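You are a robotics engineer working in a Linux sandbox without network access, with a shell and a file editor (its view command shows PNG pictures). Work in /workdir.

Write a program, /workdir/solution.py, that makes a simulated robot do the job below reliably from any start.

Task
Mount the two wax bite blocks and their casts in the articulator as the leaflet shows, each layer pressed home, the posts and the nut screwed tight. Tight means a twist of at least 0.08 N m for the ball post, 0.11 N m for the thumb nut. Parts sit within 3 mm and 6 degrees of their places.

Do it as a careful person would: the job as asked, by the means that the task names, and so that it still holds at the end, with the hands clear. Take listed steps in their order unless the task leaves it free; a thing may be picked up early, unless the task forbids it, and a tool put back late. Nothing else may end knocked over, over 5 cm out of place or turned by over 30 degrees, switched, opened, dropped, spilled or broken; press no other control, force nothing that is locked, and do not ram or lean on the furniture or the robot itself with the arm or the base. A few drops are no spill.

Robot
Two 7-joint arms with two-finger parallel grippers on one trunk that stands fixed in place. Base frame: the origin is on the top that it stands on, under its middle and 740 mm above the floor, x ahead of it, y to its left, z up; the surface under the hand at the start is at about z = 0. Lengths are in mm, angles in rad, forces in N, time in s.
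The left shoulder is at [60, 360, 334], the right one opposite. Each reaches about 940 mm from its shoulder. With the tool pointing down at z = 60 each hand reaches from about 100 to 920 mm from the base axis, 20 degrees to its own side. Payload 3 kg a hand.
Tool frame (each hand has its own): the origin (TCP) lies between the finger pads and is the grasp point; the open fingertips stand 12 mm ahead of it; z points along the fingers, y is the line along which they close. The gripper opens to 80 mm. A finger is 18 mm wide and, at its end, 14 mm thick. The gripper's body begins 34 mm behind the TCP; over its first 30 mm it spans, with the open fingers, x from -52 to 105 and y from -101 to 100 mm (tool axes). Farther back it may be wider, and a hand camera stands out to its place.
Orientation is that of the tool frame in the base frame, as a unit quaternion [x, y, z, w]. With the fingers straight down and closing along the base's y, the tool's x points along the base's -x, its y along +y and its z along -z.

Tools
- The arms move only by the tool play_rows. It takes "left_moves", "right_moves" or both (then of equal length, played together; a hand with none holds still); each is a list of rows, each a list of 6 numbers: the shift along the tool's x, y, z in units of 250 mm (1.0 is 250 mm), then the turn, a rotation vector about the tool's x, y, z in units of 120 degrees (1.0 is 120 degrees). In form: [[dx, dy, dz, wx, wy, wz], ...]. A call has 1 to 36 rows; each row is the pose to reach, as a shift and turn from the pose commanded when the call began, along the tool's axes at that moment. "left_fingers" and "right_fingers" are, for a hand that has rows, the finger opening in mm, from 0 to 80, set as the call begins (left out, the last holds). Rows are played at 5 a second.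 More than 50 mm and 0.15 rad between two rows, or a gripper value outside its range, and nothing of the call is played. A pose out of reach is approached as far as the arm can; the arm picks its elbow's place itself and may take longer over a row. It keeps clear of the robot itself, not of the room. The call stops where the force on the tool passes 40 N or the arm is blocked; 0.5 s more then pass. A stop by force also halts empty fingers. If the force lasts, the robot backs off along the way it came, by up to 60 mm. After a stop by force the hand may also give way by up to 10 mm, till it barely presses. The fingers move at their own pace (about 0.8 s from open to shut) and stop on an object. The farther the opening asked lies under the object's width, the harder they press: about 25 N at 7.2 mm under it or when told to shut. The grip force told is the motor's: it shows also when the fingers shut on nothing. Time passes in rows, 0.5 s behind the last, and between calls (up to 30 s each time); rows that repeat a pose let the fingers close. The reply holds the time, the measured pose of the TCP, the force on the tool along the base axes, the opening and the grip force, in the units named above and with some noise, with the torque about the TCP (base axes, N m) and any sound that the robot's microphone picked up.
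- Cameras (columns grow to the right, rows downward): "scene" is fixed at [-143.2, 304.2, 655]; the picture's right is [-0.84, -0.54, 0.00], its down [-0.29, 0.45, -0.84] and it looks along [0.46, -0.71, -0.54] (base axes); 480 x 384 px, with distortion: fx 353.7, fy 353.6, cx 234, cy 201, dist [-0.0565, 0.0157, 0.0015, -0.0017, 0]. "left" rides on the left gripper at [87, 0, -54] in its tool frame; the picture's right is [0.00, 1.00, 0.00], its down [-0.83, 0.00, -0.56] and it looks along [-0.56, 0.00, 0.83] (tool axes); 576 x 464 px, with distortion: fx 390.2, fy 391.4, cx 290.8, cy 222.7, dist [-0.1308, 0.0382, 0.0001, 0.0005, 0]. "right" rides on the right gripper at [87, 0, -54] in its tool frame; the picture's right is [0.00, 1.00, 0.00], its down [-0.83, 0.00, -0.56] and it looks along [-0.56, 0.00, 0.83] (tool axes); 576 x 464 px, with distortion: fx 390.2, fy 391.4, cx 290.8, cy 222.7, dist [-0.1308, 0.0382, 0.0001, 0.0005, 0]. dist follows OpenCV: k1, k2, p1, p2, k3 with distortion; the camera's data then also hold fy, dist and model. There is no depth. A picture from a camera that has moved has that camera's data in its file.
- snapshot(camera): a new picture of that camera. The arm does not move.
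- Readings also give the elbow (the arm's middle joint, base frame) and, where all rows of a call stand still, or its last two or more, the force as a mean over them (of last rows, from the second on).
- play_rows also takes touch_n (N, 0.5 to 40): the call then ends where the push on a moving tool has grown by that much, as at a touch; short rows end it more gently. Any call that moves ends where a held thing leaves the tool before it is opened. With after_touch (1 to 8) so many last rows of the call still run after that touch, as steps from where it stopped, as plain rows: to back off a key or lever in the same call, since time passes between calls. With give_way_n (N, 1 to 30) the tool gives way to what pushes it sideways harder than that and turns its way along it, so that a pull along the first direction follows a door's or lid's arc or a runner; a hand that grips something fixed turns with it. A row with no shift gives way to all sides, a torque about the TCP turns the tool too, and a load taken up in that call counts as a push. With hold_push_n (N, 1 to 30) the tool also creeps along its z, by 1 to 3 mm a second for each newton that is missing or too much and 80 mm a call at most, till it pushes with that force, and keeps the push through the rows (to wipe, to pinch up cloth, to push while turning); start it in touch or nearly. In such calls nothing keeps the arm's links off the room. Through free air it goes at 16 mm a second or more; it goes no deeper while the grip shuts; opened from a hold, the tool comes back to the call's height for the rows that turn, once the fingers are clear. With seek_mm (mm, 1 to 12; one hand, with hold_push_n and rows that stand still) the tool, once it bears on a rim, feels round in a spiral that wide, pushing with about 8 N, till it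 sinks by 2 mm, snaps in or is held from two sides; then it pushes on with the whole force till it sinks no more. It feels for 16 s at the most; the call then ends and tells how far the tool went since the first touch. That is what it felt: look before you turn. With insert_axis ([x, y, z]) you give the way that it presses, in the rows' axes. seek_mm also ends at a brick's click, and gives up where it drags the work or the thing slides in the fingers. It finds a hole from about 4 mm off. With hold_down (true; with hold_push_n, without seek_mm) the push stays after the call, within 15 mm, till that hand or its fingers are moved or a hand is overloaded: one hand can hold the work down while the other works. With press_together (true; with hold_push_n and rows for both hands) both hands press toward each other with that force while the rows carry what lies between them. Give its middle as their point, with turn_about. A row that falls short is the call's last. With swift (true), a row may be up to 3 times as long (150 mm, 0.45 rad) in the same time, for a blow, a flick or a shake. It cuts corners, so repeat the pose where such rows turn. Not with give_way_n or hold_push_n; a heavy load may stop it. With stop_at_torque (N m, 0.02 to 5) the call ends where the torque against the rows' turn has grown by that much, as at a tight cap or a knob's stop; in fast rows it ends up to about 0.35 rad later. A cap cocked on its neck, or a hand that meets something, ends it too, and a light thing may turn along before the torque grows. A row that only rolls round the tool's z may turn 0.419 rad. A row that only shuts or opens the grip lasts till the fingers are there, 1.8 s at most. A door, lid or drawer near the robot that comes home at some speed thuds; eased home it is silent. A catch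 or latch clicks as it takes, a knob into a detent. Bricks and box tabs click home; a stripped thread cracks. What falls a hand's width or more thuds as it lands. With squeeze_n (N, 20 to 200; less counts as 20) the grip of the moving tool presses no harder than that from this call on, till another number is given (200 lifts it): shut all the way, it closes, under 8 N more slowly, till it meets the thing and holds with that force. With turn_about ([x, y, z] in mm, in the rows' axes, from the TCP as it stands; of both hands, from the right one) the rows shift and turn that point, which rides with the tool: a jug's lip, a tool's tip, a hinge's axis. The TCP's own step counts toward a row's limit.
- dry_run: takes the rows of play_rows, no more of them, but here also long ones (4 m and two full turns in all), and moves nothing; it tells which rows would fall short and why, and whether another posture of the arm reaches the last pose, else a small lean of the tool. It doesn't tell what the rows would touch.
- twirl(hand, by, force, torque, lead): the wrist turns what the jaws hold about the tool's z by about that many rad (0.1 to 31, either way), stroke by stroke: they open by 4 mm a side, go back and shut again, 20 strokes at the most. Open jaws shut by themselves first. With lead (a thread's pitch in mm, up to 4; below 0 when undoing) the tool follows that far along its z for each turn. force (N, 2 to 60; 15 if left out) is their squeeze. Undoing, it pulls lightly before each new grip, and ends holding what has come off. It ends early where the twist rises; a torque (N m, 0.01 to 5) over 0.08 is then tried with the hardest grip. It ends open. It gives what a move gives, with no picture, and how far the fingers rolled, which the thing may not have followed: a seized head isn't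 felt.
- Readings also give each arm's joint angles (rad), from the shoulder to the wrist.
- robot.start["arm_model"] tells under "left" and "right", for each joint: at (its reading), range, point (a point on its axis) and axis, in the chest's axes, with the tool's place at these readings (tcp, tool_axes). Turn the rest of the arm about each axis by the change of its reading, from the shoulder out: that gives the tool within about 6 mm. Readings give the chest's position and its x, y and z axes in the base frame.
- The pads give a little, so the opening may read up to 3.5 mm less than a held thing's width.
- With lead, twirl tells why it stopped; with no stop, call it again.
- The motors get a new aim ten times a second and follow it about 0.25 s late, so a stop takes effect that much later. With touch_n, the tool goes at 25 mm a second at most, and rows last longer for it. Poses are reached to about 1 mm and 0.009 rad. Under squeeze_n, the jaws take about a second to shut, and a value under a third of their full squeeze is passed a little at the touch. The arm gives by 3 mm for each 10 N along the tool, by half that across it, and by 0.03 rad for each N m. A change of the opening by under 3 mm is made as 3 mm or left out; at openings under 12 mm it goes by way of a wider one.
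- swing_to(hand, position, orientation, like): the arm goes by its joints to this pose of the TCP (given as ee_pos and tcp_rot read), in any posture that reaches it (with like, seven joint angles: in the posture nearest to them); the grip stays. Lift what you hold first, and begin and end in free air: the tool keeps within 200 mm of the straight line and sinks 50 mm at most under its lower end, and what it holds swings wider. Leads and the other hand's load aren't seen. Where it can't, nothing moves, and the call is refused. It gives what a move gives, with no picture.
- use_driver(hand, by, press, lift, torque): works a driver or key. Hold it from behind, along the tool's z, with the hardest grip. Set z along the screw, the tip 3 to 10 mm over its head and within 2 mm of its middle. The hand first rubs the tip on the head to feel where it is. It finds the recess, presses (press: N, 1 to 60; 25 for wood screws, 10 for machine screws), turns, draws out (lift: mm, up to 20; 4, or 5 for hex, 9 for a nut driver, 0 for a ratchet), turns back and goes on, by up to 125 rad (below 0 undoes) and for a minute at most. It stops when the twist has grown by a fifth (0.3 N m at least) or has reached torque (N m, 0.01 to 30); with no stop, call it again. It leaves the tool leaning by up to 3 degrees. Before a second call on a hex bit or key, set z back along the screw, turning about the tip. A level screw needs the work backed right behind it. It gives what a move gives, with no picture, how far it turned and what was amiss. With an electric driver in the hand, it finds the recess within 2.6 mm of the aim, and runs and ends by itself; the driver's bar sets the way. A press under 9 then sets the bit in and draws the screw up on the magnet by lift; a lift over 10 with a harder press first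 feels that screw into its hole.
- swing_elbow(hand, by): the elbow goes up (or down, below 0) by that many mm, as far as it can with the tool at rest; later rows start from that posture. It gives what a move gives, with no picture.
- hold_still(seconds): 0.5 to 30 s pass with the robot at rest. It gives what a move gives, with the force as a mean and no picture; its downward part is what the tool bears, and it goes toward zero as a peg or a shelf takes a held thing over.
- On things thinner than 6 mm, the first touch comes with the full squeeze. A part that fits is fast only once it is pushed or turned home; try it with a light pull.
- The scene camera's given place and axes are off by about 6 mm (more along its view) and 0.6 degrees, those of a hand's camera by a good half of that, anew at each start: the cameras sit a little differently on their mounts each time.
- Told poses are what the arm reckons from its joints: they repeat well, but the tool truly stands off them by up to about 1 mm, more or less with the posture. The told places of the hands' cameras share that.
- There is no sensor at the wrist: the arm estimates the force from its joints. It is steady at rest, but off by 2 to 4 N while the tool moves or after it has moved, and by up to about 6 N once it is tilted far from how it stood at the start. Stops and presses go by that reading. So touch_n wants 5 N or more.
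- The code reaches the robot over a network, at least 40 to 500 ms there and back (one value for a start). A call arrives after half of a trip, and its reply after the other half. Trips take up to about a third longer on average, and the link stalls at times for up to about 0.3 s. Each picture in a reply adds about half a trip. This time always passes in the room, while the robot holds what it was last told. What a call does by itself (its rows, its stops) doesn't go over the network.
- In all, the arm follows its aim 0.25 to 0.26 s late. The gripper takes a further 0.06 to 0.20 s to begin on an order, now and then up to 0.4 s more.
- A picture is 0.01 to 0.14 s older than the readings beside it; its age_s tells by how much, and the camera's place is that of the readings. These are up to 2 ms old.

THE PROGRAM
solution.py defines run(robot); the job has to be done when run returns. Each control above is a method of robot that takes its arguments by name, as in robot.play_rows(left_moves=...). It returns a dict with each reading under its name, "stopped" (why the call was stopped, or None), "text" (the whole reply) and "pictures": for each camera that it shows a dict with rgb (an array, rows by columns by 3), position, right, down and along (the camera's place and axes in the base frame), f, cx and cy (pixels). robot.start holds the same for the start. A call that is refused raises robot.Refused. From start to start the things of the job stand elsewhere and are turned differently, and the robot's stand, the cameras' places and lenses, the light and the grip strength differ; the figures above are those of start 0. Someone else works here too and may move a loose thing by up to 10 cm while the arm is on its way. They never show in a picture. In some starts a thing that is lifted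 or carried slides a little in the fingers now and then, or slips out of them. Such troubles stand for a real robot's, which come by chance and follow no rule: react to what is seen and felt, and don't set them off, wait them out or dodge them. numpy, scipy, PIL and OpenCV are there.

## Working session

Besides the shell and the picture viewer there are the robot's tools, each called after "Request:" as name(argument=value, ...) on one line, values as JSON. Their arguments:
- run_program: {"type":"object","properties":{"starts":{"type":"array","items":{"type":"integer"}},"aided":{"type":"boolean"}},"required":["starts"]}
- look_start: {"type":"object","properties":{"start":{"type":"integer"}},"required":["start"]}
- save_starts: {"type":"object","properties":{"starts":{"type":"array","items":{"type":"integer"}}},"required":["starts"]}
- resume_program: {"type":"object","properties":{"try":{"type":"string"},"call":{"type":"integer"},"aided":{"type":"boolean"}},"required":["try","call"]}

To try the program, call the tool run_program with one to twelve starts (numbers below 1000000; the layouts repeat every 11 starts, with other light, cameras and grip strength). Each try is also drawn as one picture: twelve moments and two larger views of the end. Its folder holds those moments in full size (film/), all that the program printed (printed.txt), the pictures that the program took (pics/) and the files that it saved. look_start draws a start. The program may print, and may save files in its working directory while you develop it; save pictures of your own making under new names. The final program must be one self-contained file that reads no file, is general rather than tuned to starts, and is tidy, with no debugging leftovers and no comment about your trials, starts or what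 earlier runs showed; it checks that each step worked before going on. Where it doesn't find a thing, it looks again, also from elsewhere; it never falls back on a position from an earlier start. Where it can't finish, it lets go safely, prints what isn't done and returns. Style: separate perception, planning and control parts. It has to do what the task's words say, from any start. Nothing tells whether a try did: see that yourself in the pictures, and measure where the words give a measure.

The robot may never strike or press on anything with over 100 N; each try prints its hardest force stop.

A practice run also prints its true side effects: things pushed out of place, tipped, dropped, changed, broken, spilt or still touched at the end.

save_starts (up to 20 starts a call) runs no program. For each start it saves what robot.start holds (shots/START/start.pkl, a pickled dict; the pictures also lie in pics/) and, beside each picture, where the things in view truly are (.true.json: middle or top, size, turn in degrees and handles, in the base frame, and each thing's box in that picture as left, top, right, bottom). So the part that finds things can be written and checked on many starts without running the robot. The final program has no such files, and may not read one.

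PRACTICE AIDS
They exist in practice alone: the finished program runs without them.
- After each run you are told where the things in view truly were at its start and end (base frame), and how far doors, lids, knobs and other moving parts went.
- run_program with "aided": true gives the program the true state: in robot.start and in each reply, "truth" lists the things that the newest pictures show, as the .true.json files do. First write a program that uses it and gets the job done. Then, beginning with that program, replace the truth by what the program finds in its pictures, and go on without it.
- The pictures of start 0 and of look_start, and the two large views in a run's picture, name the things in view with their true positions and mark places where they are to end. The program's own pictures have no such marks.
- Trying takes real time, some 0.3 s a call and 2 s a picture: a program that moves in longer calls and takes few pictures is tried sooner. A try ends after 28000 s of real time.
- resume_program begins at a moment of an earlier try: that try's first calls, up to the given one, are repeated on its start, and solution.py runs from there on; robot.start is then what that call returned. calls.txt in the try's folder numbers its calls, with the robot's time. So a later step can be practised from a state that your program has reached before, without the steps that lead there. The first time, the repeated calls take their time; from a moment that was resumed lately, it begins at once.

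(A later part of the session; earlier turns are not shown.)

```bash
cd /workdir; cat src/25_parts.py src/30_vision.py
```

```text
# ----------------------------------------------------------------------------------------------
# The leaflet: what goes where, and where each part may be held
# ----------------------------------------------------------------------------------------------

@dataclass(frozen=True)
class Grip:
    """Where the pads meet a part: their middle (x, y), the height of their tips, and the turns about the
    part's z at which they may close (0 closes along y). A rough grip serves to carry but not to mount."""
    point: tuple
    turns: tuple
    width: float
    opening: float
    cost: float = 0.0
    rough: bool = False
    aside: float = 0.0

    def pose(self, yaw, tilt, roll=0.0):
        """The tool in the part's frame; a positive tilt raises the camera's side of the hand."""
        reach = 9 * (np.cos(np.radians(tilt)) + abs(np.sin(np.radians(tilt))))
        middle = shift(*self.point) @ turn("z", yaw) @ shift(self.aside * np.sign(tilt), 0, reach)
        return middle @ turn("x", roll) @ turn("y", tilt) @ DOWN @ shift(z=-PAD_CENTRE)


def both_sides(point, yaw, *rest):
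    """A grip and its mirror image."""
    return tuple(Grip((side * point[0], *point[1:]), (side * yaw, side * yaw + 180), *rest) for side in (1, -1))


@dataclass(frozen=True, eq=False)
class Part:
    """The seat is the part's pose in the base's frame; from lead_in above it on, the part may meet what guides it.
    It goes down with the given force. A layer has a push, the place for the fingertips; a screw has a torque."""
    name: str
    kind: str
    seat: np.ndarray
    grips: tuple
    push: Grip = None
    torque: float = 0.0
    lead_in: float = 6.0
    force: float = 20.0
    squeeze: float = 200.0
    rolls: tuple = (0,)

    @property
    def mesh(self):
        return MESHES[self.kind]

    @property
    def round(self):
        return self.kind in ROUND


ROUND = ("post", "incisal table", "thumb nut", "incisal pin")
ACROSS, ALONG, ALL_ROUND = (90, 270), (0, 180), tuple(range(0, 360, 10))
ROLLS = (0, -7, 7)
PLATE_GRIPS = (Grip((0, 0, 4), ACROSS, 69.7, 80, 0.2), Grip((0, 0, 4), ALONG, 57.6, 70),
               *both_sides((0, 0, 4), 35, 68.5, 80, 1.0), *both_sides((0, 0, 4), 60, 72, 80, 1.0))
POST_GRIPS = (Grip((0, 0, 79), ALL_ROUND, 18, 36),)
BASE = Part("articulator base", "base", np.eye(4), (Grip((0, -46, 3.5), ACROSS, 71, 80),))
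RACK = Part("post holder", "rack", np.eye(4), ())
LEAFLET = (
    Part("white-topped plate", "white plate", shift(z=13), PLATE_GRIPS,
         Grip((0, 0, 20), ACROSS, 0, 14), rolls=ROLLS),
    Part("horseshoe cast", "horseshoe cast", shift(z=33), (Grip((0, 6, 5), ACROSS, 70, 80),),
         Grip((0, 0, 27), ACROSS, 0, 28)),
    Part("horseshoe bite block", "horseshoe block", shift(0, -7.8, 54.0), both_sides((20.8, 12, 10), 75, 10, 24),
         Grip((0, 5, 20.5), ACROSS, 0, 26)),
    Part("palate bite block", "palate block", shift(0, -7.8, 74.0),
         (Grip((0, 10, 4), ACROSS, 62, 74), Grip((0, 1, 4), ALONG, 51, 66, 0.5), *both_sides((5.9, 8.5, 4), 124, 65, 78, 1.0, True)),
         Grip((0, 5, 19), ACROSS, 0, 26), squeeze=20),
    Part("keyed cast", "keyed cast", shift(z=87.3),
         (Grip((0, 7, 8), ACROSS, 66, 78), Grip((0, -1, 8), ALONG, 58.5, 72), *both_sides((1.5, 4.5, 8), 125, 68, 80, 1.0)),
         Grip((0, 0, 21.3), ACROSS, 0, 14), rolls=ROLLS),
    Part("blue-topped plate", "blue plate", shift(z=108.5), PLATE_GRIPS,
         Grip((0, 0, 20.2), ACROSS, 0, 18), rolls=ROLLS),
    Part("first ball post", "post", shift(*STUDS[0], 13), POST_GRIPS, torque=0.125, lead_in=10, force=5),
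    Part("second ball post", "post", shift(*STUDS[1], 13), POST_GRIPS, torque=0.125, lead_in=10, force=5),
    Part("incisal table", "incisal table", shift(*PEG, 13),
         (Grip((0, 0, 3), ALL_ROUND, 31.5, 44), Grip((0, 0, 3), ALL_ROUND, 31.5, 44, 0.3, aside=4))),
    Part("top arm", "top arm", shift(z=119.5), (Grip((0, 24, 9.5), ACROSS, 32, 48),), lead_in=17.5, rolls=ROLLS),
    Part("thumb nut", "thumb nut", shift(z=136.5), (Grip((0, 0, 4), ALL_ROUND, 26, 40),), torque=0.165, lead_in=10, force=5),
    Part("incisal pin", "incisal pin", shift(*PEG, 26), (Grip((0, 0, 114), ALL_ROUND, 14, 34),), lead_in=111, force=4),
)


# ----------------------------------------------------------------------------------------------
# Perception, part 1: pictures, and the fit of a mesh to the edges in them
# ----------------------------------------------------------------------------------------------

CAMERA_MOUNT = pose_of((87.0, 0.0, -54.0), Rotation.from_matrix(
    [[0, -0.8266, -0.5628], [1, 0, 0], [0, -0.5628, 0.8266]]).as_matrix())


class View:
    """A picture with its camera. The correction is the camera's true pose in its told frame."""

    def __init__(self, picture, correction=np.eye(4), opening=80.0):
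        axes = np.array([picture["right"], picture["down"], picture["along"]], float).T
        told = pose_of(picture["position"], Rotation.from_matrix(axes).as_matrix())
        self.camera = told @ correction
        self.tool = told @ inverse(CAMERA_MOUNT)
        self.opening = opening
        self.rgb = np.asarray(picture["rgb"])[..., :3].astype(np.float32)
        self.focal = np.array([picture["f"], picture.get("fy", picture["f"])], float)
        self.centre = np.array([picture["cx"], picture["cy"]], float)
        self.lens = np.array(picture.get("dist", np.zeros(5)), float)
        self.size = np.array(self.rgb.shape[1::-1])
        self.tones = cv2.GaussianBlur(np.sqrt(self.rgb + 8) * 20, (0, 0), 0.6)

    def project(self, points):
        local = apply(inverse(self.camera), points)
        x, y = np.moveaxis(np.clip(local[..., :2] / np.maximum(local[..., 2:], 1.0), -1.5, 1.5), -1, 0)
        k1, k2, p1, p2, k3 = self.lens
        r2 = x * x + y * y
        radial = 1 + r2 * (k1 + r2 * (k2 + r2 * k3))
        bent = np.stack([x * radial + 2 * p1 * x * y + p2 * (r2 + 2 * x * x),
                         y * radial + 2 * p2 * x * y + p1 * (r2 + 2 * y * y)], -1)
        return bent * self.focal + self.centre

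    def rays(self, pixels):
        matrix = np.array([[self.focal[0], 0, self.centre[0]], [0, self.focal[1], self.centre[1]], [0, 0, 1]])
        flat = cv2.undistortPoints(np.asarray(pixels, float).reshape(-1, 1, 2), matrix, self.lens)[:, 0]
        return unit(np.c_[flat, np.ones(len(flat))] @ self.camera[:3, :3].T)

    def on_plane(self, pixels, z):
        rays, origin = self.rays(pixels), self.camera[:3, 3]
        return origin + rays * ((z - origin[2]) / np.minimum(rays[:, 2:], -1e-3))

    def inside(self, pixels, margin=3):
        return ((pixels >= margin) & (pixels <= self.size - 1 - margin)).all(-1)

    def hidden(self, points, bodies):
        """Which points have one of the (mesh, pose) bodies between them and the camera."""
        origin = self.camera[:3, 3]
        rays = (points - origin).astype(np.float32)
        limit = 1 + 0.6 / np.linalg.norm(rays, axis=1, keepdims=True)
        hidden = np.zeros(len(points), bool)
        for mesh, pose in bodies:
            corners = (apply(pose, mesh.points) - origin)[mesh.faces]
            corners = corners[np.linalg.det(corners) < -1e-3]
            a, b, c = (rays @ row.T for row in np.linalg.inv(corners).astype(np.float32).transpose(2, 0, 1))
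            hidden |= ((np.minimum(np.minimum(a, b), c) > 0) & (a + b + c > limit)).any(1)
        return hidden


def sample(image, pixels):
    pixels = pixels.astype(np.float32)
    return cv2.remap(image, pixels[..., 0], pixels[..., 1], cv2.INTER_LINEAR, borderMode=cv2.BORDER_REPLICATE)


@dataclass
class Outline:
    """Points on the edges of a mesh that a view should show."""
    edges: np.ndarray
    shares: np.ndarray
    points: np.ndarray
    pixels: np.ndarray
    normals: np.ndarray


def outline(view, mesh, pose, others=(), spacing=4.0):
    eye = apply(inverse(pose), view.camera[:3, 3])
    facing = (((eye - mesh.points[mesh.faces[:, 0]]) * mesh.normals).sum(1) > 0)[mesh.edge_faces]
    edges = mesh.edges[(facing[:, 0] != facing[:, 1]) | (mesh.creases & facing.all(1))]
    ends = view.project(apply(pose, mesh.points))[edges]
    lengths = np.linalg.norm(ends[:, 1] - ends[:, 0], axis=1)
    reached = np.cumsum(lengths)
    marks = np.arange(spacing / 2, reached[-1], spacing)
    index = np.searchsorted(reached, marks)
    edges, shares = edges[index], (1 - (reached[index] - marks) / lengths[index])[:, None]
    first, second = mesh.points[edges].transpose(1, 0, 2)
    points = first + shares * (second - first)
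    pixels = view.project(apply(pose, points))
    along = unit(view.project(apply(pose, points + unit(second - first) * 0.2)) - pixels)
    keep = view.inside(pixels, 4)
    keep[keep] = ~view.hidden(apply(pose, points[keep]), [(mesh, pose), *others])
    return Outline(edges[keep], shares[keep], points[keep], pixels[keep], along[keep, ::-1] * (1, -1))


def edge_profiles(view, pixels, normals, reach):
    """Strength of the edge across each normal, at whole pixel offsets from -reach to reach."""
    across = pixels[:, None] + normals[:, None] * np.arange(-reach - 1, reach + 2)[:, None]
    along = (normals[:, ::-1] * (1, -1))[:, None]
    tones = sum(sample(view.tones, across + along * step) for step in (-1.5, 0, 1.5)) / 3
    slope = (tones[:, 2:] - tones[:, :-2]) / 2
    grey = slope.mean(-1, keepdims=True)
    strength = np.sqrt(grey[..., 0] ** 2 + 3 * ((slope - grey) ** 2).mean(-1))
    return strength * view.inside(across[:, 1:-1], 1)


def edge_peaks(profiles):
    """Offsets, to a fraction of a pixel, and weights (0 to 1) of the edges in the profiles."""
    left, middle, right = profiles[:, :-2], profiles[:, 1:-1], profiles[:, 2:]
    peak = (middle > left) & (middle >= right)
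    fraction = np.where(peak, (left - right) / np.minimum(2 * (left - 2 * middle + right), -1e-6), 0)
    offsets = np.arange(middle.shape[1]) - middle.shape[1] // 2 + fraction
    nearby = maximum_filter1d(middle, 7, axis=1)
    return offsets, peak * middle ** 2 / (middle ** 2 + 9) * middle / np.maximum(nearby, 1e-6)


def nudge(step):
    """Pose of a small step: three shifts, then three turns in degrees."""
    return pose_of(step[:3], spin(np.radians(step[3:])))


@dataclass
class Fit:
    pose: np.ndarray
    support: float = 0.0
    count: int = 0
    spread: np.ndarray = field(default_factory=lambda: np.full(6, np.inf))


def fit_edges(scenes, pose, doubt, frame=None, search=True):
    """Move a mesh from a guessed pose onto the edges of the pictures.

    A scene is (view, mesh, bodies that may hide it). Doubt is the standard deviation of the guess for
    three shifts and three turns in the given frame, by default the mesh's own.
    """
    frame = pose if frame is None else frame
    local, doubt = inverse(frame) @ pose, np.maximum(np.asarray(doubt, float), 1e-4)

    def measure(step, reach, spacing):
        moved, slopes, profiles = frame @ nudge(step) @ local, [], []
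        for view, mesh, others in scenes:
            line = outline(view, mesh, moved, others, spacing)
            if len(line.points):
                poses = [frame @ nudge(step + 0.01 * way) @ local for way in np.eye(6)]
                moves = np.stack([view.project(apply(p, line.points)) - line.pixels for p in poses], 1) / 0.01
                slopes.append((moves * line.normals[:, None]).sum(-1) * doubt)
                span = reach or int(np.clip(2.5 * np.linalg.norm(slopes[-1], axis=1).max(), 8, 60))
                profiles.append(edge_profiles(view, line.pixels, line.normals, span))
        if sum(map(len, slopes)) < 12:
            return None, None
        width = max(profile.shape[1] for profile in profiles)
        return np.vstack(slopes), np.vstack([np.pad(p, ((0, 0), ((width - p.shape[1]) // 2,) * 2)) for p in profiles])

    step = np.zeros(6)
    for stage, widths in enumerate(((3.0, 2.0, 1.5), (1.5, 1.0, 1.0), (1.0, 0.8, 0.8))):
        if stage == 0 and search:
            slopes, profiles = measure(step, None, 6.0)
            if slopes is None:
                return Fit(pose)
            step = doubt * search_edges(slopes, edge_peaks(profiles)[1])
        slopes, profiles = measure(step, 9, 3.0)
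        if slopes is None:
            return Fit(pose)
        change, support, covariance = settle_edges(slopes, *edge_peaks(profiles), step / doubt, widths)
        step = step + doubt * change
    return Fit(frame @ nudge(step) @ local, support, len(slopes), doubt * np.sqrt(np.diag(covariance)))


def search_edges(slopes, weights):
    """The step, in units of doubt, that brings most outline points onto edges; found by a narrowing random search."""
    random, middle, rows = np.random.default_rng(0), weights.shape[1] // 2, np.arange(len(weights))
    best, sway = np.zeros((1, 6)), np.median(np.linalg.norm(slopes, axis=1))
    for scale, tries in ((1.2, 4000), (0.35, 60), (0.12, 60), (0.05, 60)):
        blur = float(np.clip(0.3 * scale * sway, 1.0, 4.0))
        merit = np.minimum(gaussian_filter1d(weights ** 2, blur, axis=1, mode="constant") * blur * 2.5, 1.0)
        steps = np.vstack([best, (best[:, None] + scale * random.standard_normal((len(best), tries, 6))).reshape(-1, 6)])
        columns = np.clip(np.rint(steps @ slopes.T).astype(int) + middle, 0, 2 * middle)
        score = merit[rows, columns].mean(1) - 0.004 * (steps ** 2).sum(1)
        best = steps[np.argsort(-score)[:30]]
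    return best[0]


def settle_edges(slopes, offsets, weights, start, widths):
    """Least squares with soft matches between outline points and edges, in units of doubt."""
    change = np.zeros(6)
    for width in np.repeat(widths, 3):
        match = weights * np.exp(-0.5 * ((offsets - (slopes @ change)[:, None]) / width) ** 2)
        found = match.sum(1)
        target = (match * offsets).sum(1) / np.maximum(found, 1e-9)
        trust = found / (found + 0.25) / max(1.0, len(slopes) / 60) / (0.6 * width) ** 2
        normal = slopes.T @ (slopes * trust[:, None]) + np.eye(6)
        change = np.linalg.solve(normal, slopes.T @ (trust * target) - start)
    near = np.abs(offsets - (slopes @ change)[:, None]) < 1.5
    return change, float((weights * near).max(1).mean()), np.linalg.inv(normal)
```

```bash
cd /workdir; cat src/35_survey.py src/40_planning.py
```

```text
# ----------------------------------------------------------------------------------------------
# Perception, part 2: what stands where
# ----------------------------------------------------------------------------------------------

def own_fingers(view):
    return finger_mesh(view.opening), view.tool


def best_fit(fits):
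    return max(fits, key=lambda fit: fit.support)


def camera_correction(views):
    """How a hand camera truly sits on its mount, told from where the finger pads show in pictures from one pose."""
    tool, camera = views[0].tool, views[0].camera
    scenes = [(view, finger_mesh(view.opening, (FINGER_PAD,)), []) for view in views]
    offsets = itertools.product((-5, 0, 5), (-9, -3, 3, 9), (-10, 0, 10))
    guesses = [camera @ shift(*offset) @ inverse(camera) @ tool for offset in offsets]
    fit = best_fit(fit_edges(scenes, guess, (2, 2, 4, 0.05, 0.05, 0.05), frame=camera) for guess in guesses)
    fit = fit_edges(scenes, fit.pose, (3, 3, 5, 0.25, 0.25, 0.3), frame=camera, search=False)
    return inverse(CAMERA_MOUNT) @ inverse(fit.pose) @ camera


def measure_held(view, part, in_hand):
    """The pose of a held part in the tool frame."""
    fit = fit_edges([(view, part.mesh, [own_fingers(view)])], view.tool @ in_hand, (2, 1, 1, 2.5, 2, 2), frame=view.tool)
    return inverse(view.tool) @ fit.pose


class Bench:
    def __init__(self):
        self.things = {}
        self.fixtures = np.zeros((0, 4))

    def free_spots(self, part, now, later):
        return []

    def others(self, view, *parts):
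        return [own_fingers(view), *((other.mesh, pose) for other, pose in self.things.items()
                                     if other not in parts and distance(pose, self.things[parts[0]]) < 200)]

    def locate(self, view, part):
        doubt = (2, 2, 0.5, 1.5, 1.5, 0) if part.kind in ("post", "incisal pin") else (2.5, 2.5, 0.5, 0.1, 0.1, 0 if part.round else 3)
        fit = fit_edges([(view, part.mesh, self.others(view, part))], self.things[part], doubt)
        if fit.support < 0.36:
            raise Setback(f"the {part.name} is not where it was seen before")
        self.things[part] = fit.pose
        return fit.pose

    def locate_articulator(self, view, part, in_hand=None):
        """Measure the base together with what has been mounted on it before this part."""
        parts = mounted(part, self.things)
        mesh = Mesh(*[apply(other.seat, loft) for other in parts for loft in other.mesh.lofts])
        hiders = [own_fingers(view), (part.mesh, self.things[part] if in_hand is None else view.tool @ in_hand)]
        fit = fit_edges([(view, mesh, hiders)], self.things[BASE], (2, 2, 0.7, 0.1, 0.1, 1))
        self.things.update({other: fit.pose @ other.seat for other in parts})


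# ----------------------------------------------------------------------------------------------
# Planning: postures, clearance, routes and the choice of a grip
# ----------------------------------------------------------------------------------------------

class Chain:
    """Kinematics of one arm. The methods work on many postures at once."""

    SWIVELS = (0.0, 0.5, -0.5, 1.0, -1.0)

    def __init__(self, start, side):
        model = start["arm_model"][side]
        chest = pose_of(start["chest position"], np.array(start["chest axes"]).T)
        self.rest, self.limits = np.array(model["at"]), np.array(model["range"])
        self.points, self.axes = apply(chest, model["point"]), unit(np.array(model["axis"]) @ chest[:3, :3].T)
        self.tool = chest @ pose_of(model["tcp"], Rotation.from_matrix(np.array(model["tool_axes"]).T).as_matrix())
        self.shoulder = self.points[1]
        ahead = self.forward([0, 0, 0, 2, 0, 1.1, 0])[0][0, :3, 3] - self.shoulder
        self.facing = np.arctan2(ahead[1], ahead[0])

    def forward(self, joints):
        """Tool poses, and a point on and the direction of each joint's axis."""
        change = np.atleast_2d(joints) - self.rest
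        frame, points, axes = np.tile(np.eye(4), (len(change), 1, 1)), [], []
        for point, axis, angles in zip(self.points, self.axes, change.T):
            points.append(frame[:, :3, :3] @ point + frame[:, :3, 3])
            axes.append(frame[:, :3, :3] @ axis)
            link = np.tile(np.eye(4), (len(change), 1, 1))
            link[:, :3, :3] = Rotation.from_rotvec(np.outer(angles, axis)).as_matrix()
            link[:, :3, 3] = point - link[:, :3, :3] @ point
            frame = frame @ link
        return frame @ self.tool, np.stack(points, 1), np.stack(axes, 1)

    def solve(self, tools, joints):
        """Postures near the given ones, with the third joint kept, and the strain of each (infinite if unsolved)."""
        tools, joints = np.reshape(tools, (-1, 4, 4)), np.array(joints, float, ndmin=2)
        low, high = self.limits[:, 0] + 0.02, self.limits[:, 1] - 0.02
        for _ in range(22):
            reached, points, axes = self.forward(joints)
            twist = Rotation.from_matrix(tools[:, :3, :3] @ reached[:, :3, :3].transpose(0, 2, 1)).as_rotvec()
            error = np.c_[(tools - reached)[:, :3, 3] / 300, twist]
            if np.abs(error).max() < 1e-4:
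                break
            slopes = np.dstack([np.cross(axes, reached[:, None, :3, 3] - points) / 300, axes])
            slopes[:, 2] = 0
            normal = slopes.transpose(0, 2, 1) @ slopes + 1e-3 * np.eye(6)
            step = (slopes @ np.linalg.solve(normal, error[..., None]))[..., 0]
            joints = np.clip(joints + step / np.maximum(1, 2.5 * np.abs(step).max(1, keepdims=True)), low, high)
        return joints, np.where(np.abs(error).max(1) < 1e-3, self.strain(joints), np.inf)

    def strain(self, joints):
        """Cost of being near a joint's limit, near full stretch or twisted."""
        slack = np.minimum(joints - self.limits[:, 0], self.limits[:, 1] - joints)
        slack[:, 3] = np.minimum(slack[:, 3], (joints[:, 3] - 0.5) / 2)
        cramp = np.maximum(0, 1 - slack / (0.3, 0.3, 0.3, 0.2, 0.3, 0.3, 0.4))
        return 3 * (cramp ** 2).sum(1) + np.abs(joints[:, 2]) + 0.2 * np.abs(joints[:, 4])

    def postures(self, *stages):
        """For each tool pose of the first stage, the easiest posture from which the later stages are in reach."""
        stages = [np.repeat(np.reshape(stage, (-1, 4, 4)), len(self.SWIVELS), 0) for stage in stages]
        tools = stages[0]
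        wrists = tools[:, :3, 3] - 200 * tools[:, :3, 2] - self.shoulder
        joints = np.tile([0, 0, 0, 2.2, 0, 0.95, 0], (len(tools), 1))
        joints[:, 2] = np.tile(self.SWIVELS, len(tools) // len(self.SWIVELS))
        joints[:, 0] = (np.arctan2(wrists[:, 1], wrists[:, 0]) - self.facing) * np.sign(self.axes[0, 2]) - joints[:, 2]
        guess, _, axes = self.forward(joints)
        roll = np.arctan2((np.cross(guess[:, :3, 1], tools[:, :3, 1]) * axes[:, 6]).sum(1),
                          (guess[:, :3, 1] * tools[:, :3, 1]).sum(1))
        middle = self.limits[6].mean()
        joints[:, 6] = middle + np.radians(wrap(np.degrees(roll - middle)))
        joints, strain = self.solve(tools, joints)
        later = joints.copy()
        for stage in stages[1:]:
            fit = np.isfinite(strain)
            if fit.any():
                later[fit], more = self.solve(stage[fit], later[fit])
                strain[fit] = np.maximum(strain[fit], more)
        strain = strain.reshape(-1, len(self.SWIVELS))
        best = strain.argmin(1) + np.arange(len(strain)) * len(self.SWIVELS)
        return joints[best], strain.min(1)

    def column(self):
        """Balls (x, y, z, radius) that fill the room which the robot keeps free round this arm's pedestal."""
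        return np.c_[np.linspace(self.shoulder * (1, 1, 0), self.shoulder, 12), np.full(12, 96)]

    def links(self, joints):
        """Balls that fill the shoulder and upper arm, and balls that fill the forearm and wrist."""
        tool, (_, shoulder, bend, elbow, _, wrist, hand), axes = (item[0] for item in self.forward(joints))
        upper = np.vstack([np.linspace(shoulder - 60 * axes[1], shoulder + 60 * axes[1], 3), np.linspace(shoulder, bend, 6)])
        lower = np.vstack([np.linspace(elbow, wrist, 7), wrist + 45 * axes[5], wrist - 45 * axes[5],
                           hand - 85 * tool[:3, 2], hand - 125 * tool[:3, 2]])
        return np.c_[upper, np.full(len(upper), 60)], np.c_[lower, np.full(len(lower), 50)]


def box_gap(boxes, pose, balls):
    """Smallest distance, up to ROOMY, between (low, high) boxes in a frame and (x, y, z, radius) balls."""
    local, reach = apply(inverse(pose), balls[:, :3]), balls[:, 3:] + ROOMY
    near = ((local > boxes[:, 0].min(0) - reach) & (local < boxes[:, 1].max(0) + reach)).all(1)
    beyond = np.maximum(boxes[:, 0] - local[near, None], local[near, None] - boxes[:, 1])
    gaps = np.linalg.norm(np.maximum(beyond, 0), axis=2) + np.minimum(beyond.max(2), 0)
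    return float((gaps - balls[near, 3:]).min(initial=ROOMY))


def ball_gap(first, second):
    return float((cdist(first[:, :3], second[:, :3]) - first[:, 3:] - second[:, 3]).min(initial=np.inf))


def lowest(boxes, pose):
    return float((boxes * pose[2, :3]).min(1).sum(1).min() + pose[2, 3])


@functools.cache
def surface_balls(mesh):
    """Small balls spread over the surface of a mesh, its corners included."""
    shares = np.array([(a, b, 16 - a - b) for a in range(17) for b in range(17 - a)]) / 16
    points = (shares @ mesh.points[mesh.faces]).reshape(-1, 3)
    points = points[np.argsort(-np.linalg.norm(points - points.mean(0), axis=1))]
    points = points[np.unique(np.floor(points / 8), axis=0, return_index=True)[1]]
    return np.c_[points, np.full(len(points), 0.5)]


def placed_balls(mesh, pose):
    balls = surface_balls(mesh)
    return np.c_[apply(pose, balls[:, :3]), balls[:, 3]]


def joined(groups):
    return np.vstack([np.zeros((0, 4)), *groups])


def crowding(gap):
    return np.where(gap > TIGHT, 5 * np.maximum(0, 1 - gap / ROOMY) ** 2, np.inf)


class Space:
    """What one arm has to keep clear of. Friends are things whose place is well known and that the fingers may touch."""

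    def __init__(self, chain, partner, fixtures, things, friends=()):
        self.chain = chain
        balls = {part: placed_balls(part.mesh, pose) for part, pose in things.items()}
        self.friends = joined(balls[part] for part in balls if part in friends)
        self.strangers = joined([fixtures, *(balls[part] for part in balls if part not in friends)])
        self.room = joined([self.friends, self.strangers])
        self.column = chain.column() - (0, 0, 0, 6)
        self.body = joined([self.column, partner])
        self.tall = joined([self.room[self.room[:, 2] + self.room[:, 3] > 50], partner])

    def hand_gap(self, tool, opening):
        known = min(lowest(HAND_BOXES, tool), box_gap(HAND_BOXES, tool, self.friends), box_gap(HAND_BOXES, tool, self.body))
        return min(max(known, 2 * known - TIGHT), box_gap(HAND_BOXES, tool, self.strangers),
                   2 * box_gap(finger_boxes(opening), tool, self.strangers))

    def arm_gap(self, joints):
        upper, lower = self.chain.links(joints)
        return min(ball_gap(np.vstack([upper, lower]), self.tall), ball_gap(lower[-5:], self.column) + 15,
                   lower[:, 2].min() - 50)

    def way_gap(self, joints, opening, load):
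        """The room round arm, hand and load; load is None or (mesh, its pose in the tool)."""
        tool = self.chain.forward(joints)[0][0]
        shapes = [(np.vstack([HAND_BOXES, finger_boxes(opening)]), tool)]
        if load:
            shapes.append((np.array([(load[0].points.min(0), load[0].points.max(0))]), tool @ load[1]))
        return min(self.arm_gap(joints) + 8, *(min(lowest(*shape), box_gap(*shape, self.room), box_gap(*shape, self.body) + 16)
                                               for shape in shapes))

    def stances(self, tools, opening, rise):
        """Cost (infinite if impossible) of working at each tool pose, and the posture so much above it."""
        tools, gaps = np.reshape(tools, (-1, 4, 4)), []
        for tool in tools:
            gap = self.hand_gap(tool, opening)
            for z in np.linspace(rise, 0, 2 + int(rise / 40), endpoint=False) if gap > TIGHT else ():
                gap = min(gap, self.hand_gap(shift(z=z) @ tool, opening))
            gaps.append(gap)
        gaps, costs, joints = np.array(gaps), np.full(len(tools), np.inf), np.zeros((len(tools), 7))
        clear = gaps > TIGHT
        if clear.any():
            joints[clear], costs[clear] = self.chain.postures(*(shift(z=z) @ tools[clear] for z in (rise, rise / 2, 0)))
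            reached = np.flatnonzero(np.isfinite(costs))
            for index, low in zip(reached, self.chain.solve(tools[reached], joints[reached])[0] if len(reached) else ()):
                gaps[index] = min(gaps[index], self.arm_gap(joints[index]), self.arm_gap(low))
        return costs + crowding(gaps), joints

    def way_up(self, joints, height, opening, load):
        """A posture with the tool at this height or above that is reached in a straight line, or None."""
        tool = self.chain.forward(joints)[0][0]
        if tool[2, 3] > height - 10:
            return joints
        outward = np.r_[unit(tool[:2, 3] - self.chain.shoulder[:2]), 0]
        sideways, least = np.cross((0, 0, 1), outward), min(self.way_gap(joints, opening, load) - 2, 10)
        for out, side in ((0, 0), (30, 0), (-30, 0), (0, 30), (0, -30), (60, 0), (-60, 0), (120, 0), (-120, 0)):
            top = shift(*out * outward + side * sideways) @ at_height(tool, height)
            tools = [between(tool, top, share) for share in np.linspace(0, 1, int(distance(tool, top) / 15) + 2)[1:]]
            found, strain = self.chain.solve(tools, np.tile(joints, (len(tools), 1)))
            if np.isfinite(strain).all() and all(self.way_gap(posture, opening, load) > least for posture in found):
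                return found[-1]
        return None

    def route(self, start, goal, opening, load=None):
        """Two postures: rise from the start to the first, swing to the second and sink to the goal. None if there is no way."""
        best, room = None, 12.0
        for height in (0, 110, 150, 200, 260, 330, 420):
            ends = [self.way_up(joints, height, opening, load) for joints in (start, goal)]
            if ends[0] is not None and ends[1] is not None:
                steps = np.linspace(*ends, int(np.abs(ends[1] - ends[0]).max() / 0.04) + 3)
                gap = min(self.way_gap(joints, opening, load) for joints in steps)
                if gap > room:
                    best, room = ends, gap
            if room > ROOMY - 3:
                break
        return best


@dataclass(frozen=True)
class Hold:
    """One way for one hand to hold a part."""
    side: str
    grip: Grip
    yaw: float
    tilt: float
    roll: float = 0.0

    @property
    def pose(self):
        return self.grip.pose(self.yaw, self.tilt, self.roll)

    @property
    def cost(self):
        return self.grip.cost + abs(self.tilt) / 50 + abs(self.roll) / 5


@dataclass
class Move:
    """Take a part in one hold and bring it to the goal in the other; they differ in yaw only for round parts."""
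    cost: float
    take: Hold
    put: Hold
    goal: np.ndarray


class Planner:
    """Chooses holds, resting places and a place for the base. Things are given as {part: pose}."""

    TILTS = (0, -10, -18, -26, 10, 18, 26, 33, 40, 47)
    EASY = 4.0

    def __init__(self, chains, bench):
        self.chains, self.bench, self.banned = chains, bench, set()
        self.parks = {side: chain.postures(shift(300, chain.shoulder[1], 620) @ DOWN)[0][0] for side, chain in chains.items()}

    def space(self, side, things, friends=()):
        """The space of one arm while the other is parked."""
        other = next(name for name in self.chains if name != side)
        links = np.vstack(self.chains[other].links(self.parks[other])) + (0, 0, 0, 20)
        return Space(self.chains[side], joined([self.chains[other].column(), links]), self.bench.fixtures, things, friends)

    def holds(self, grips, rolls=(0,)):
        return [Hold(side, grip, yaw, tilt, roll) for side in self.chains for grip in grips for yaw in grip.turns
                for tilt in self.TILTS for roll in rolls if not (grip.aside and abs(tilt) < 18)]

    def rate(self, holds, pose, things, friends, rise):
        """Costs of those holds that are possible on a part at this pose."""
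        costs, spaces = {}, {side: self.space(side, things, friends) for side in {hold.side for hold in holds}}
        for (side, grip), group in itertools.groupby(holds, lambda hold: (hold.side, hold.grip)):
            group = list(group)
            found = spaces[side].stances([pose @ hold.pose for hold in group], grip.opening, rise)[0]
            costs.update({hold: cost for hold, cost in zip(group, found) if np.isfinite(cost)})
        return costs

    def takes(self, part, things, holds=None):
        holds = [hold for hold in holds or self.holds(part.grips, part.rolls) if (part, "take", hold) not in self.banned]
        costs = self.rate(holds, things[part], things, [part, *(mounted(part, things) if seated(part, things, 12) else ())], HOVER)
        return {hold: cost + hold.cost for hold, cost in costs.items()}

    def puts(self, part, things):
        """Costs of the holds with which the part can be brought to its seat."""
        holds = [hold for hold in self.holds(part.grips, part.rolls)
                 if not hold.grip.rough and (part, "put", hold) not in self.banned]
        return self.rate(holds, things[BASE] @ part.seat, without(things, part), mounted(part, things), approach(part))

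    def turning(self, part, things):
        """The easiest upright hold on a screw that stands on its stud, and the stroke for which there is room; or None."""
        holds = [hold for hold in self.holds(part.grips) if not hold.tilt and (part, "turn", hold) not in self.banned]
        costs = self.rate(holds, things[BASE] @ part.seat, without(things, part), mounted(part, things), HOVER)
        strokes = {(hold, stroke): 60 / stroke + max(costs.get(replace(hold, yaw=(hold.yaw - step) % 360), np.inf)
                                                     for step in range(0, stroke + 1, 10))
                   for hold in costs for stroke in (30, 60, 90)}
        return min((way for way in strokes if np.isfinite(strokes[way])), key=strokes.get, default=None)

    def push(self, part, things):
        """The easiest way to set the fingertips on top of a layer, or None."""
        holds = [hold for hold in self.holds([part.push]) if (part, "push", hold) not in self.banned]
        costs = self.rate(holds, things[part], things, [part, *mounted(part, things)], HOVER)
        return min(costs, key=lambda hold: costs[hold] + hold.cost, default=None)

    @staticmethod
    def pair(part, takes, puts, goal):
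        """The cheapest move that these takes and puts allow."""
        def key(hold):
            return replace(hold, yaw=0) if part.round else hold
        best = {key(hold): hold for hold in sorted(puts, key=puts.get, reverse=True)}
        moves = [Move(cost + puts[best[key(hold)]], hold, best[key(hold)], goal)
                 for hold, cost in takes.items() if key(hold) in best]
        return min(moves, key=lambda move: move.cost, default=Move(np.inf, None, None, goal))

    def direct(self, part, things):
        return self.pair(part, self.takes(part, things), self.puts(part, things), things[BASE] @ part.seat)

    def relay(self, part, things, later):
        """A move to a free spot from where the part is easy to mount when the things stand as they will later."""
        takes, puts = self.takes(part, things), self.puts(part, later)
        firsts = varied(takes, 5)
        seconds = varied({hold: cost + hold.cost for hold, cost in puts.items()}, 5)
        if part.round:
            seconds = [replace(hold, yaw=yaw) for hold in seconds for yaw in (0, 90, 180, 270)]
        best = Move(np.inf, None, None, things[part])
        for x, y in self.bench.free_spots(part, things, later) if firsts and seconds else ():
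            for yaw in (0,) if part.round else yaw_of(things[part]) + np.arange(0, 360, 45):
                spot = shift(x, y) @ turn("z", yaw)
                onward = self.pair(part, self.takes(part, {**later, part: spot}, seconds), puts, spot).cost
                if onward + takes[firsts[0]] < best.cost:
                    drops = [replace(hold, yaw=(hold.yaw + step) % 360) for hold in firsts
                             for step in (range(0, 360, 45) if part.round else (0,))]
                    move = self.pair(part, takes, self.rate(drops, spot, {**things, part: spot}, [part], HOVER), spot)
                    move.cost += onward
                    best = min(best, move, key=lambda item: item.cost)
            if firsts and best.cost < takes[firsts[0]] + 2:
                break
        return best

    def for_mounting(self, part, things):
        """The next move towards mounting the part: to its seat, or to a spot from where that is easier."""
        move = self.direct(part, things)
        if move.cost > self.EASY and part.kind not in ("post", "incisal pin"):
            detour = self.relay(part, things, things)
            if detour.cost + 1.0 < move.cost:
                return detour
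        return move

    def ahead_of(self, part, things):
        """A later part that mounting this one would shut in, and the move that sets it free; or None."""
        after = {**things, part: things[BASE] @ part.seat}
        for other in LEAFLET[LEAFLET.index(part) + 1:]:
            if other.round or distance(things[other], things[BASE]) > 200:
                continue
            then = min(self.takes(other, after).values(), default=np.inf)
            if then > self.EASY - 1 and min(self.takes(other, things).values(), default=np.inf) < then - 1:
                move = self.relay(other, things, assembled(other, things))
                if np.isfinite(move.cost):
                    return other, move
        return None

    def for_base(self, things):
        """A shift of the bare base that makes room for the hardest step, the incisal table; or None if there is enough."""
        table = next(part for part in LEAFLET if part.kind == "incisal table")

        def hardship(base):
            return min(self.puts(table, assembled(table, {**things, BASE: base})).values(), default=np.inf)

        if hardship(things[BASE]) < 2.0:
            return None
        takes, others = self.takes(BASE, things), self.space("right", without(things, BASE)).strangers
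        best, away = Move(np.inf, None, None, things[BASE]), unit(things[BASE][:2, 3])
        for length, yaw in itertools.product((45, 30), (10, -10, 20, -20)):
            goal = things[BASE] @ shift(y=length) @ turn("z", yaw)
            gap = min(ball_gap(placed_balls(BASE.mesh, between(things[BASE], goal, share)), others) for share in (0.5, 1))
            if gap > 8 and takes:
                move = self.pair(BASE, takes, self.takes(BASE, {**things, BASE: goal}), goal)
                move.cost = move.cost / 4 + hardship(goal) + crowding(gap) / 2
                best = min(best, move, key=lambda item: item.cost)
        return best if np.isfinite(best.cost) else None


def varied(costs, count):
    """The cheapest holds, one of each hand, grip and direction."""
    best = {(hold.side, hold.grip, hold.yaw // 45): hold for hold in sorted(costs, key=costs.get, reverse=True)}
    return sorted(best.values(), key=costs.get)[:count]


def without(things, part):
    return {other: pose for other, pose in things.items() if other is not part}


def seated(part, things, within=3.0):
    return distance(things[part], things[BASE] @ part.seat) < within


def mounted(part, things):
    """The base and what stands on it when it is the part's turn."""
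    return [BASE, *LEAFLET[:LEAFLET.index(part)]] if part in LEAFLET else [BASE]


def assembled(part, things):
    """The things as they will stand when it is the part's turn."""
    return {**things, **{other: things[BASE] @ other.seat for other in mounted(part, things)}}


def approach(part):
    """From how high above its seat a part has to come straight down."""
    return part.lead_in + 30


TIGHT, ROOMY, HOVER = 3.0, 24.0, 50.0
```

```bash
cd /workdir; cat src/50_control.py src/60_job.py
```

```text
# ----------------------------------------------------------------------------------------------
# Control of one arm
# ----------------------------------------------------------------------------------------------

PITCH = 1.0


class Setback(Exception):
    """A step did not go as planned."""


class Arm:
    def __init__(self, robot, side):
        self.robot, self.side = robot, side
        self.chain = Chain(robot.start, side)
        self.correction = np.eye(4)
        self.sounds = []
        self.note(robot.start)

    def note(self, reply):
        side = self.side
        self.pose = pose_of(reply[f"{side}_ee_pos"], Rotation.from_quat(reply[f"{side}_tcp_rot"]).as_matrix())
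        self.joints = np.array(reply[f"{side}_joint angles"])
        self.force, self.torque = np.array(reply[f"{side}_ft_force"]), np.array(reply[f"{side}_torque"])
        self.opening = reply[f"{side}_width"]
        self.stopped, self.text = reply.get("stopped"), reply["text"]
        self.sounds += re.findall(r"snap|click|pop|crack|thud", " ".join(re.findall(r"heard:.*", self.text)))

    def look(self):
        picture = self.robot.snapshot(camera=self.side)["pictures"][self.side]
        return View(picture, self.correction, self.opening)

    def rows(self, targets, pace, spin_pace):
        """Rows that lead through the targets in steps of at most pace mm and spin_pace degrees."""
        poses = [self.pose]
        for target in targets:
            start = poses[-1]
            count = int(np.ceil(max(distance(start, target) / pace, angle(start, target) / spin_pace, 1e-6)))
            poses += [between(start, target, (index + 1) / count) for index in range(count)]
        steps = [inverse(self.pose) @ pose for pose in poses[1:]]
        return [[*map(float, step[:3, 3] / 250), *map(float, spin_of(step) / np.radians(120))] for step in steps]

    def play(self, rows, fingers=None, **options):
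        options[f"{self.side}_moves"] = rows
        if fingers is not None:
            options[f"{self.side}_fingers"] = float(fingers)
        self.note(self.robot.play_rows(**options))

    def can_reach(self, *targets):
        reply = self.robot.dry_run(**{f"{self.side}_moves": self.rows(targets, 1000, 80)})
        return "fall short" not in reply["text"]

    def glide(self, *targets, pace=20.0, spin_pace=7.0, rest=1, **options):
        """Move in straight lines; returns whether the arm ran to the end without a stop."""
        rows = self.rows(targets, pace, spin_pace)
        if len(rows) + rest > 36:
            return self.glide(*targets, pace=pace * 1.15, spin_pace=min(spin_pace * 1.15, 8.4), rest=rest, **options)
        self.play(rows + rows[-1:] * rest, **options)
        return not self.stopped

    def arrive(self, target, **options):
        """Move through free air and make sure that the tool is there."""
        self.glide(target, rest=2, **options)
        if not self.stopped and (distance(self.pose, target) > 0.3 or angle(self.pose, target) > 0.25):
            self.glide(target, rest=2)
        if self.stopped or distance(self.pose, target) > 2 or angle(self.pose, target) > 1.5:
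            raise Setback(f"the {self.side} hand did not get where it should ({self.stopped or 'out of reach'})")

    def set_fingers(self, opening, **options):
        self.play([[0.0] * 6] * 4, opening, **options)

    def swing(self, joints):
        """Go by the joints; where the robot refuses that, lead the tool along the same way."""
        tools = self.chain.forward(np.linspace(self.joints, joints, 9)[1:])[0]
        try:
            self.note(self.robot.swing_to(hand=self.side, position=tools[-1, :3, 3].tolist(), like=joints.tolist(),
                                          orientation=Rotation.from_matrix(tools[-1, :3, :3]).as_quat().tolist()))
        except self.robot.Refused:
            if not self.can_reach(*tools):
                raise Setback(f"the {self.side} arm cannot get there") from None
            for pair in tools.reshape(-1, 2, 4, 4):
                if not self.glide(*pair):
                    break
        if self.stopped or distance(self.pose, tools[-1]) > 10:
            raise Setback(f"the {self.side} arm was stopped on its way")

    def creep(self, target, touch=9.0):
        """Move at a pace at which a touch does no harm; returns whether nothing was touched."""
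        return self.glide(target, pace=5.0, spin_pace=4.0, rest=2, touch_n=touch)

    def grasp(self, squeeze):
        """Shut the fingers and wait until they stand still."""
        for _ in range(4):
            before = self.opening
            self.set_fingers(0, squeeze_n=squeeze)
            if abs(self.opening - before) < 0.4:
                break

    def press(self, limit, floor, enough=lambda load: False, step=1.2):
        """Push down step by step, giving way sideways, until the load reaches the limit, the tool is down at the
        floor, something snaps home or enough(load) holds. Returns the load."""
        unloaded, drift, load, heard = self.force, np.zeros(2), np.zeros(3), len(self.sounds)
        for _ in range(60):
            aside = np.zeros(2)
            if load[2] > 3.5:
                drift += 0.05 * load[:2]
                aside = np.clip(drift + 0.1 * load[:2], -1, 1)
            self.glide(shift(*aside, -step) @ self.pose, rest=2)
            load = self.force - unloaded
            if self.stopped or load[2] >= limit or self.pose[2, 3] < floor or self.sounds[heard:] or enough(load):
                break
        return load

    def twirl(self, degrees, squeeze, torque):
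        """One screwing stroke, which ends with the fingers open; returns whether the torque was reached."""
        self.note(self.robot.twirl(hand=self.side, by=float(np.radians(degrees)), force=squeeze, torque=torque, lead=PITCH))
        return "torque asked" in (self.stopped or "")

    def roll_to(self, target):
        self.glide(target, spin_pace=8.4)

    def ease(self, load):
        """Take a load off the tool."""
        self.glide(shift(*load / 3.3) @ self.pose, pace=2.0)


# ----------------------------------------------------------------------------------------------
# The job
# ----------------------------------------------------------------------------------------------

def above(pose, height):
    return shift(z=height) @ pose


class Job:
    def __init__(self, robot):
        self.arms = {side: Arm(robot, side) for side in ("left", "right")}
        self.bench = Bench()
        self.planner = Planner({side: arm.chain for side, arm in self.arms.items()}, self.bench)
        self.things = self.bench.things
        self.load = None
        self.done = []

    # Getting about

    def other(self, arm):
        return next(other for other in self.arms.values() if other is not arm)

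    def swing(self, arm, joints):
        if np.abs(arm.joints - joints).max() < 0.05:
            return
        part, in_hand = self.load[1:] if self.load and self.load[0] is arm else (None, None)
        space = self.planner.space(arm.side, without(self.things, part))
        way = space.route(arm.joints, joints, arm.opening, (part.mesh, in_hand) if part else None)
        if way is None:
            raise Setback(f"there is no free way for the {arm.side} arm")
        risen, _, goal = arm.chain.forward([*way, joints])[0]
        if distance(arm.pose, risen) > 5 and not arm.glide(risen, pace=15):
            raise Setback(f"the {arm.side} hand was stopped as it rose")
        arm.swing(way[1])
        if distance(arm.pose, goal) > 5 and not (arm.glide(goal, pace=15) if space.way_gap(joints, arm.opening, None) > 15
                                                 else arm.creep(goal)):
            raise Setback(f"the {arm.side} hand was stopped as it sank")
        self.check_load()

    def park(self, arm):
        self.swing(arm, self.planner.parks[arm.side])

    def hover(self, arm, tool, height):
        """Bring the tool over a pose, in a posture from which it can go straight down."""
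        self.park(self.other(arm))
        joints, strain = arm.chain.postures(*(above(tool, z) for z in (height, height / 2, 0)))
        if not np.isfinite(strain[0]):
            raise Setback(f"the {arm.side} arm does not reach")
        self.swing(arm, joints[0])

    def check_load(self):
        if self.load and self.load[0].opening < 4:
            part, self.load = self.load[1], None
            raise Setback(f"the {part.name} slipped out of the fingers")

    # Taking and setting down

    def take(self, part, hold):
        arm = self.arms[hold.side]
        if abs(arm.opening - hold.grip.opening) > 1.5:
            arm.set_fingers(hold.grip.opening)
        self.hover(arm, self.things[part] @ hold.pose, HOVER)
        seen = self.bench.locate(arm.look(), part)
        tool = seen @ hold.pose
        if not arm.creep(tool):
            raise Setback(f"the hand touched something on its way down to the {part.name}")
        arm.grasp(part.squeeze)
        if abs(arm.opening - hold.grip.width) > 5:
            raise Setback(f"the fingers did not close on the {part.name} as they should")
        self.load = (arm, part, inverse(arm.pose) @ seen)
        return arm

    def lift(self, arm, height):
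        if not arm.creep(above(arm.pose, height), touch=20):
            raise Setback("the hand was held back as it lifted")
        self.check_load()

    def let_go(self, arm, opening, height=HOVER):
        part, in_hand = self.load[1:]
        self.things[part], self.load = arm.pose @ in_hand, None
        arm.set_fingers(opening)
        arm.creep(above(arm.pose, height), touch=20)

    def look_at_load(self, arm):
        view = arm.look()
        self.load = (arm, self.load[1], measure_held(view, *self.load[1:]))
        return view

    def set_down(self, arm, hold, spot):
        self.hover(arm, spot @ hold.pose, HOVER)
        self.look_at_load(arm)
        tool = self.tool_for(spot, hold)
        if not arm.creep(above(tool, 4)):
            raise Setback("the spot for setting down is not free")
        arm.ease(arm.press(5, tool[2, 3] - 4))
        self.let_go(arm, hold.grip.opening)

    def tool_for(self, goal, hold):
        """The tool pose that brings the load to the goal; a round part may turn so that the hand stays as planned."""
        part, in_hand = self.load[1:]
        yaw = yaw_of(hold.pose @ in_hand) if part.round else 0
        return goal @ turn("z", yaw) @ inverse(in_hand)

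    # Mounting

    def aim(self, arm, hold, height):
        """Hold the load so high over its seat, measure both in one picture, and return the tool pose for the seat."""
        part = self.load[1]
        if not arm.creep(above(self.tool_for(self.things[BASE] @ part.seat, hold), height)):
            raise Setback(f"the {part.name} touched something on its way")
        view = self.look_at_load(arm)
        self.bench.locate_articulator(view, part, self.load[2])
        return self.tool_for(self.things[BASE] @ part.seat, hold)

    def put_on(self, arm, hold):
        part = self.load[1]
        tool = self.aim(arm, hold, part.lead_in + 8)
        arm.arrive(above(tool, part.lead_in + 5), pace=5)
        heard = len(arm.sounds)
        arm.creep(above(tool, part.lead_in), touch=6)
        if part.lead_in > 30:
            arm.press(part.force, tool[2, 3] + part.lead_in - 10, step=1.5)
            arm.glide(at_height(arm.pose, tool[2, 3] + 4), pace=3, touch_n=7)
        load = arm.press(part.force, tool[2, 3] - 3)
        arm.ease(load)
        self.let_go(arm, hold.grip.opening)
        return "snap" in arm.sounds[heard:]

    def tighten(self, part):
        hold, stroke = self.planner.turning(part, self.things)
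        print('   turning', hold.side, hold.yaw, stroke)
        arm = self.arms[hold.side]
        if abs(arm.opening - hold.grip.opening) > 1.5:
            arm.set_fingers(hold.grip.opening)
        self.hover(arm, self.things[part] @ hold.pose, HOVER)
        self.things[part] = above(self.things[BASE] @ part.seat, 3)
        start = at_height(level(self.bench.locate(arm.look(), part)), self.things[BASE][2, 3] + part.seat[2, 3] + 3)
        start = start @ hold.pose
        arm.creep(start)
        for turned in range(stroke, 1800, stroke):
            if arm.twirl(stroke, 20, part.torque):
                break
            arm.roll_to(above(start, -min(3, turned * PITCH / 360)))
        arm.set_fingers(hold.grip.opening)
        arm.creep(above(arm.pose, HOVER), touch=20)

    def push_home(self, part):
        hold = self.planner.push(part, self.things)
        arm, tool = self.arms[hold.side], self.things[part] @ hold.pose
        arm.set_fingers(hold.grip.opening)
        self.hover(arm, tool, HOVER)
        arm.creep(above(tool, 8))
        heard = len(arm.sounds)
        arm.press(31, tool[2, 3] - 8, step=1.5)
        arm.creep(above(tool, HOVER), touch=20)
        return "snap" in arm.sounds[heard:]

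    def relocate(self, part, move):
        arm = self.take(part, move.take)
        self.lift(arm, HOVER)
        self.set_down(arm, move.put, move.goal)

    def bring(self, part):
        """Take the part and hold it over its seat."""
        while early := self.planner.ahead_of(part, self.things):
            self.relocate(*early)
        move = self.planner.for_mounting(part, self.things)
        if distance(move.goal, self.things[BASE] @ part.seat) > 1:
            self.relocate(part, move)
            move = self.planner.direct(part, self.things)
        if move.take is None:
            raise Setback(f"there is no room to take the {part.name}")
        arm = self.take(part, move.take)
        self.lift(arm, HOVER)
        self.hover(arm, move.goal @ move.put.pose, approach(part))
        return arm, move.put

    def prepare(self):
        for arm in sorted(self.arms.values(), key=lambda arm: -arm.pose[0, 3]):
            arm.swing(self.planner.parks[arm.side])
        for arm in self.arms.values():
            views = []
            for opening in (20, 50, 80):
                arm.set_fingers(opening)
                views.append(arm.look())
            arm.correction = camera_correction(views)
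```

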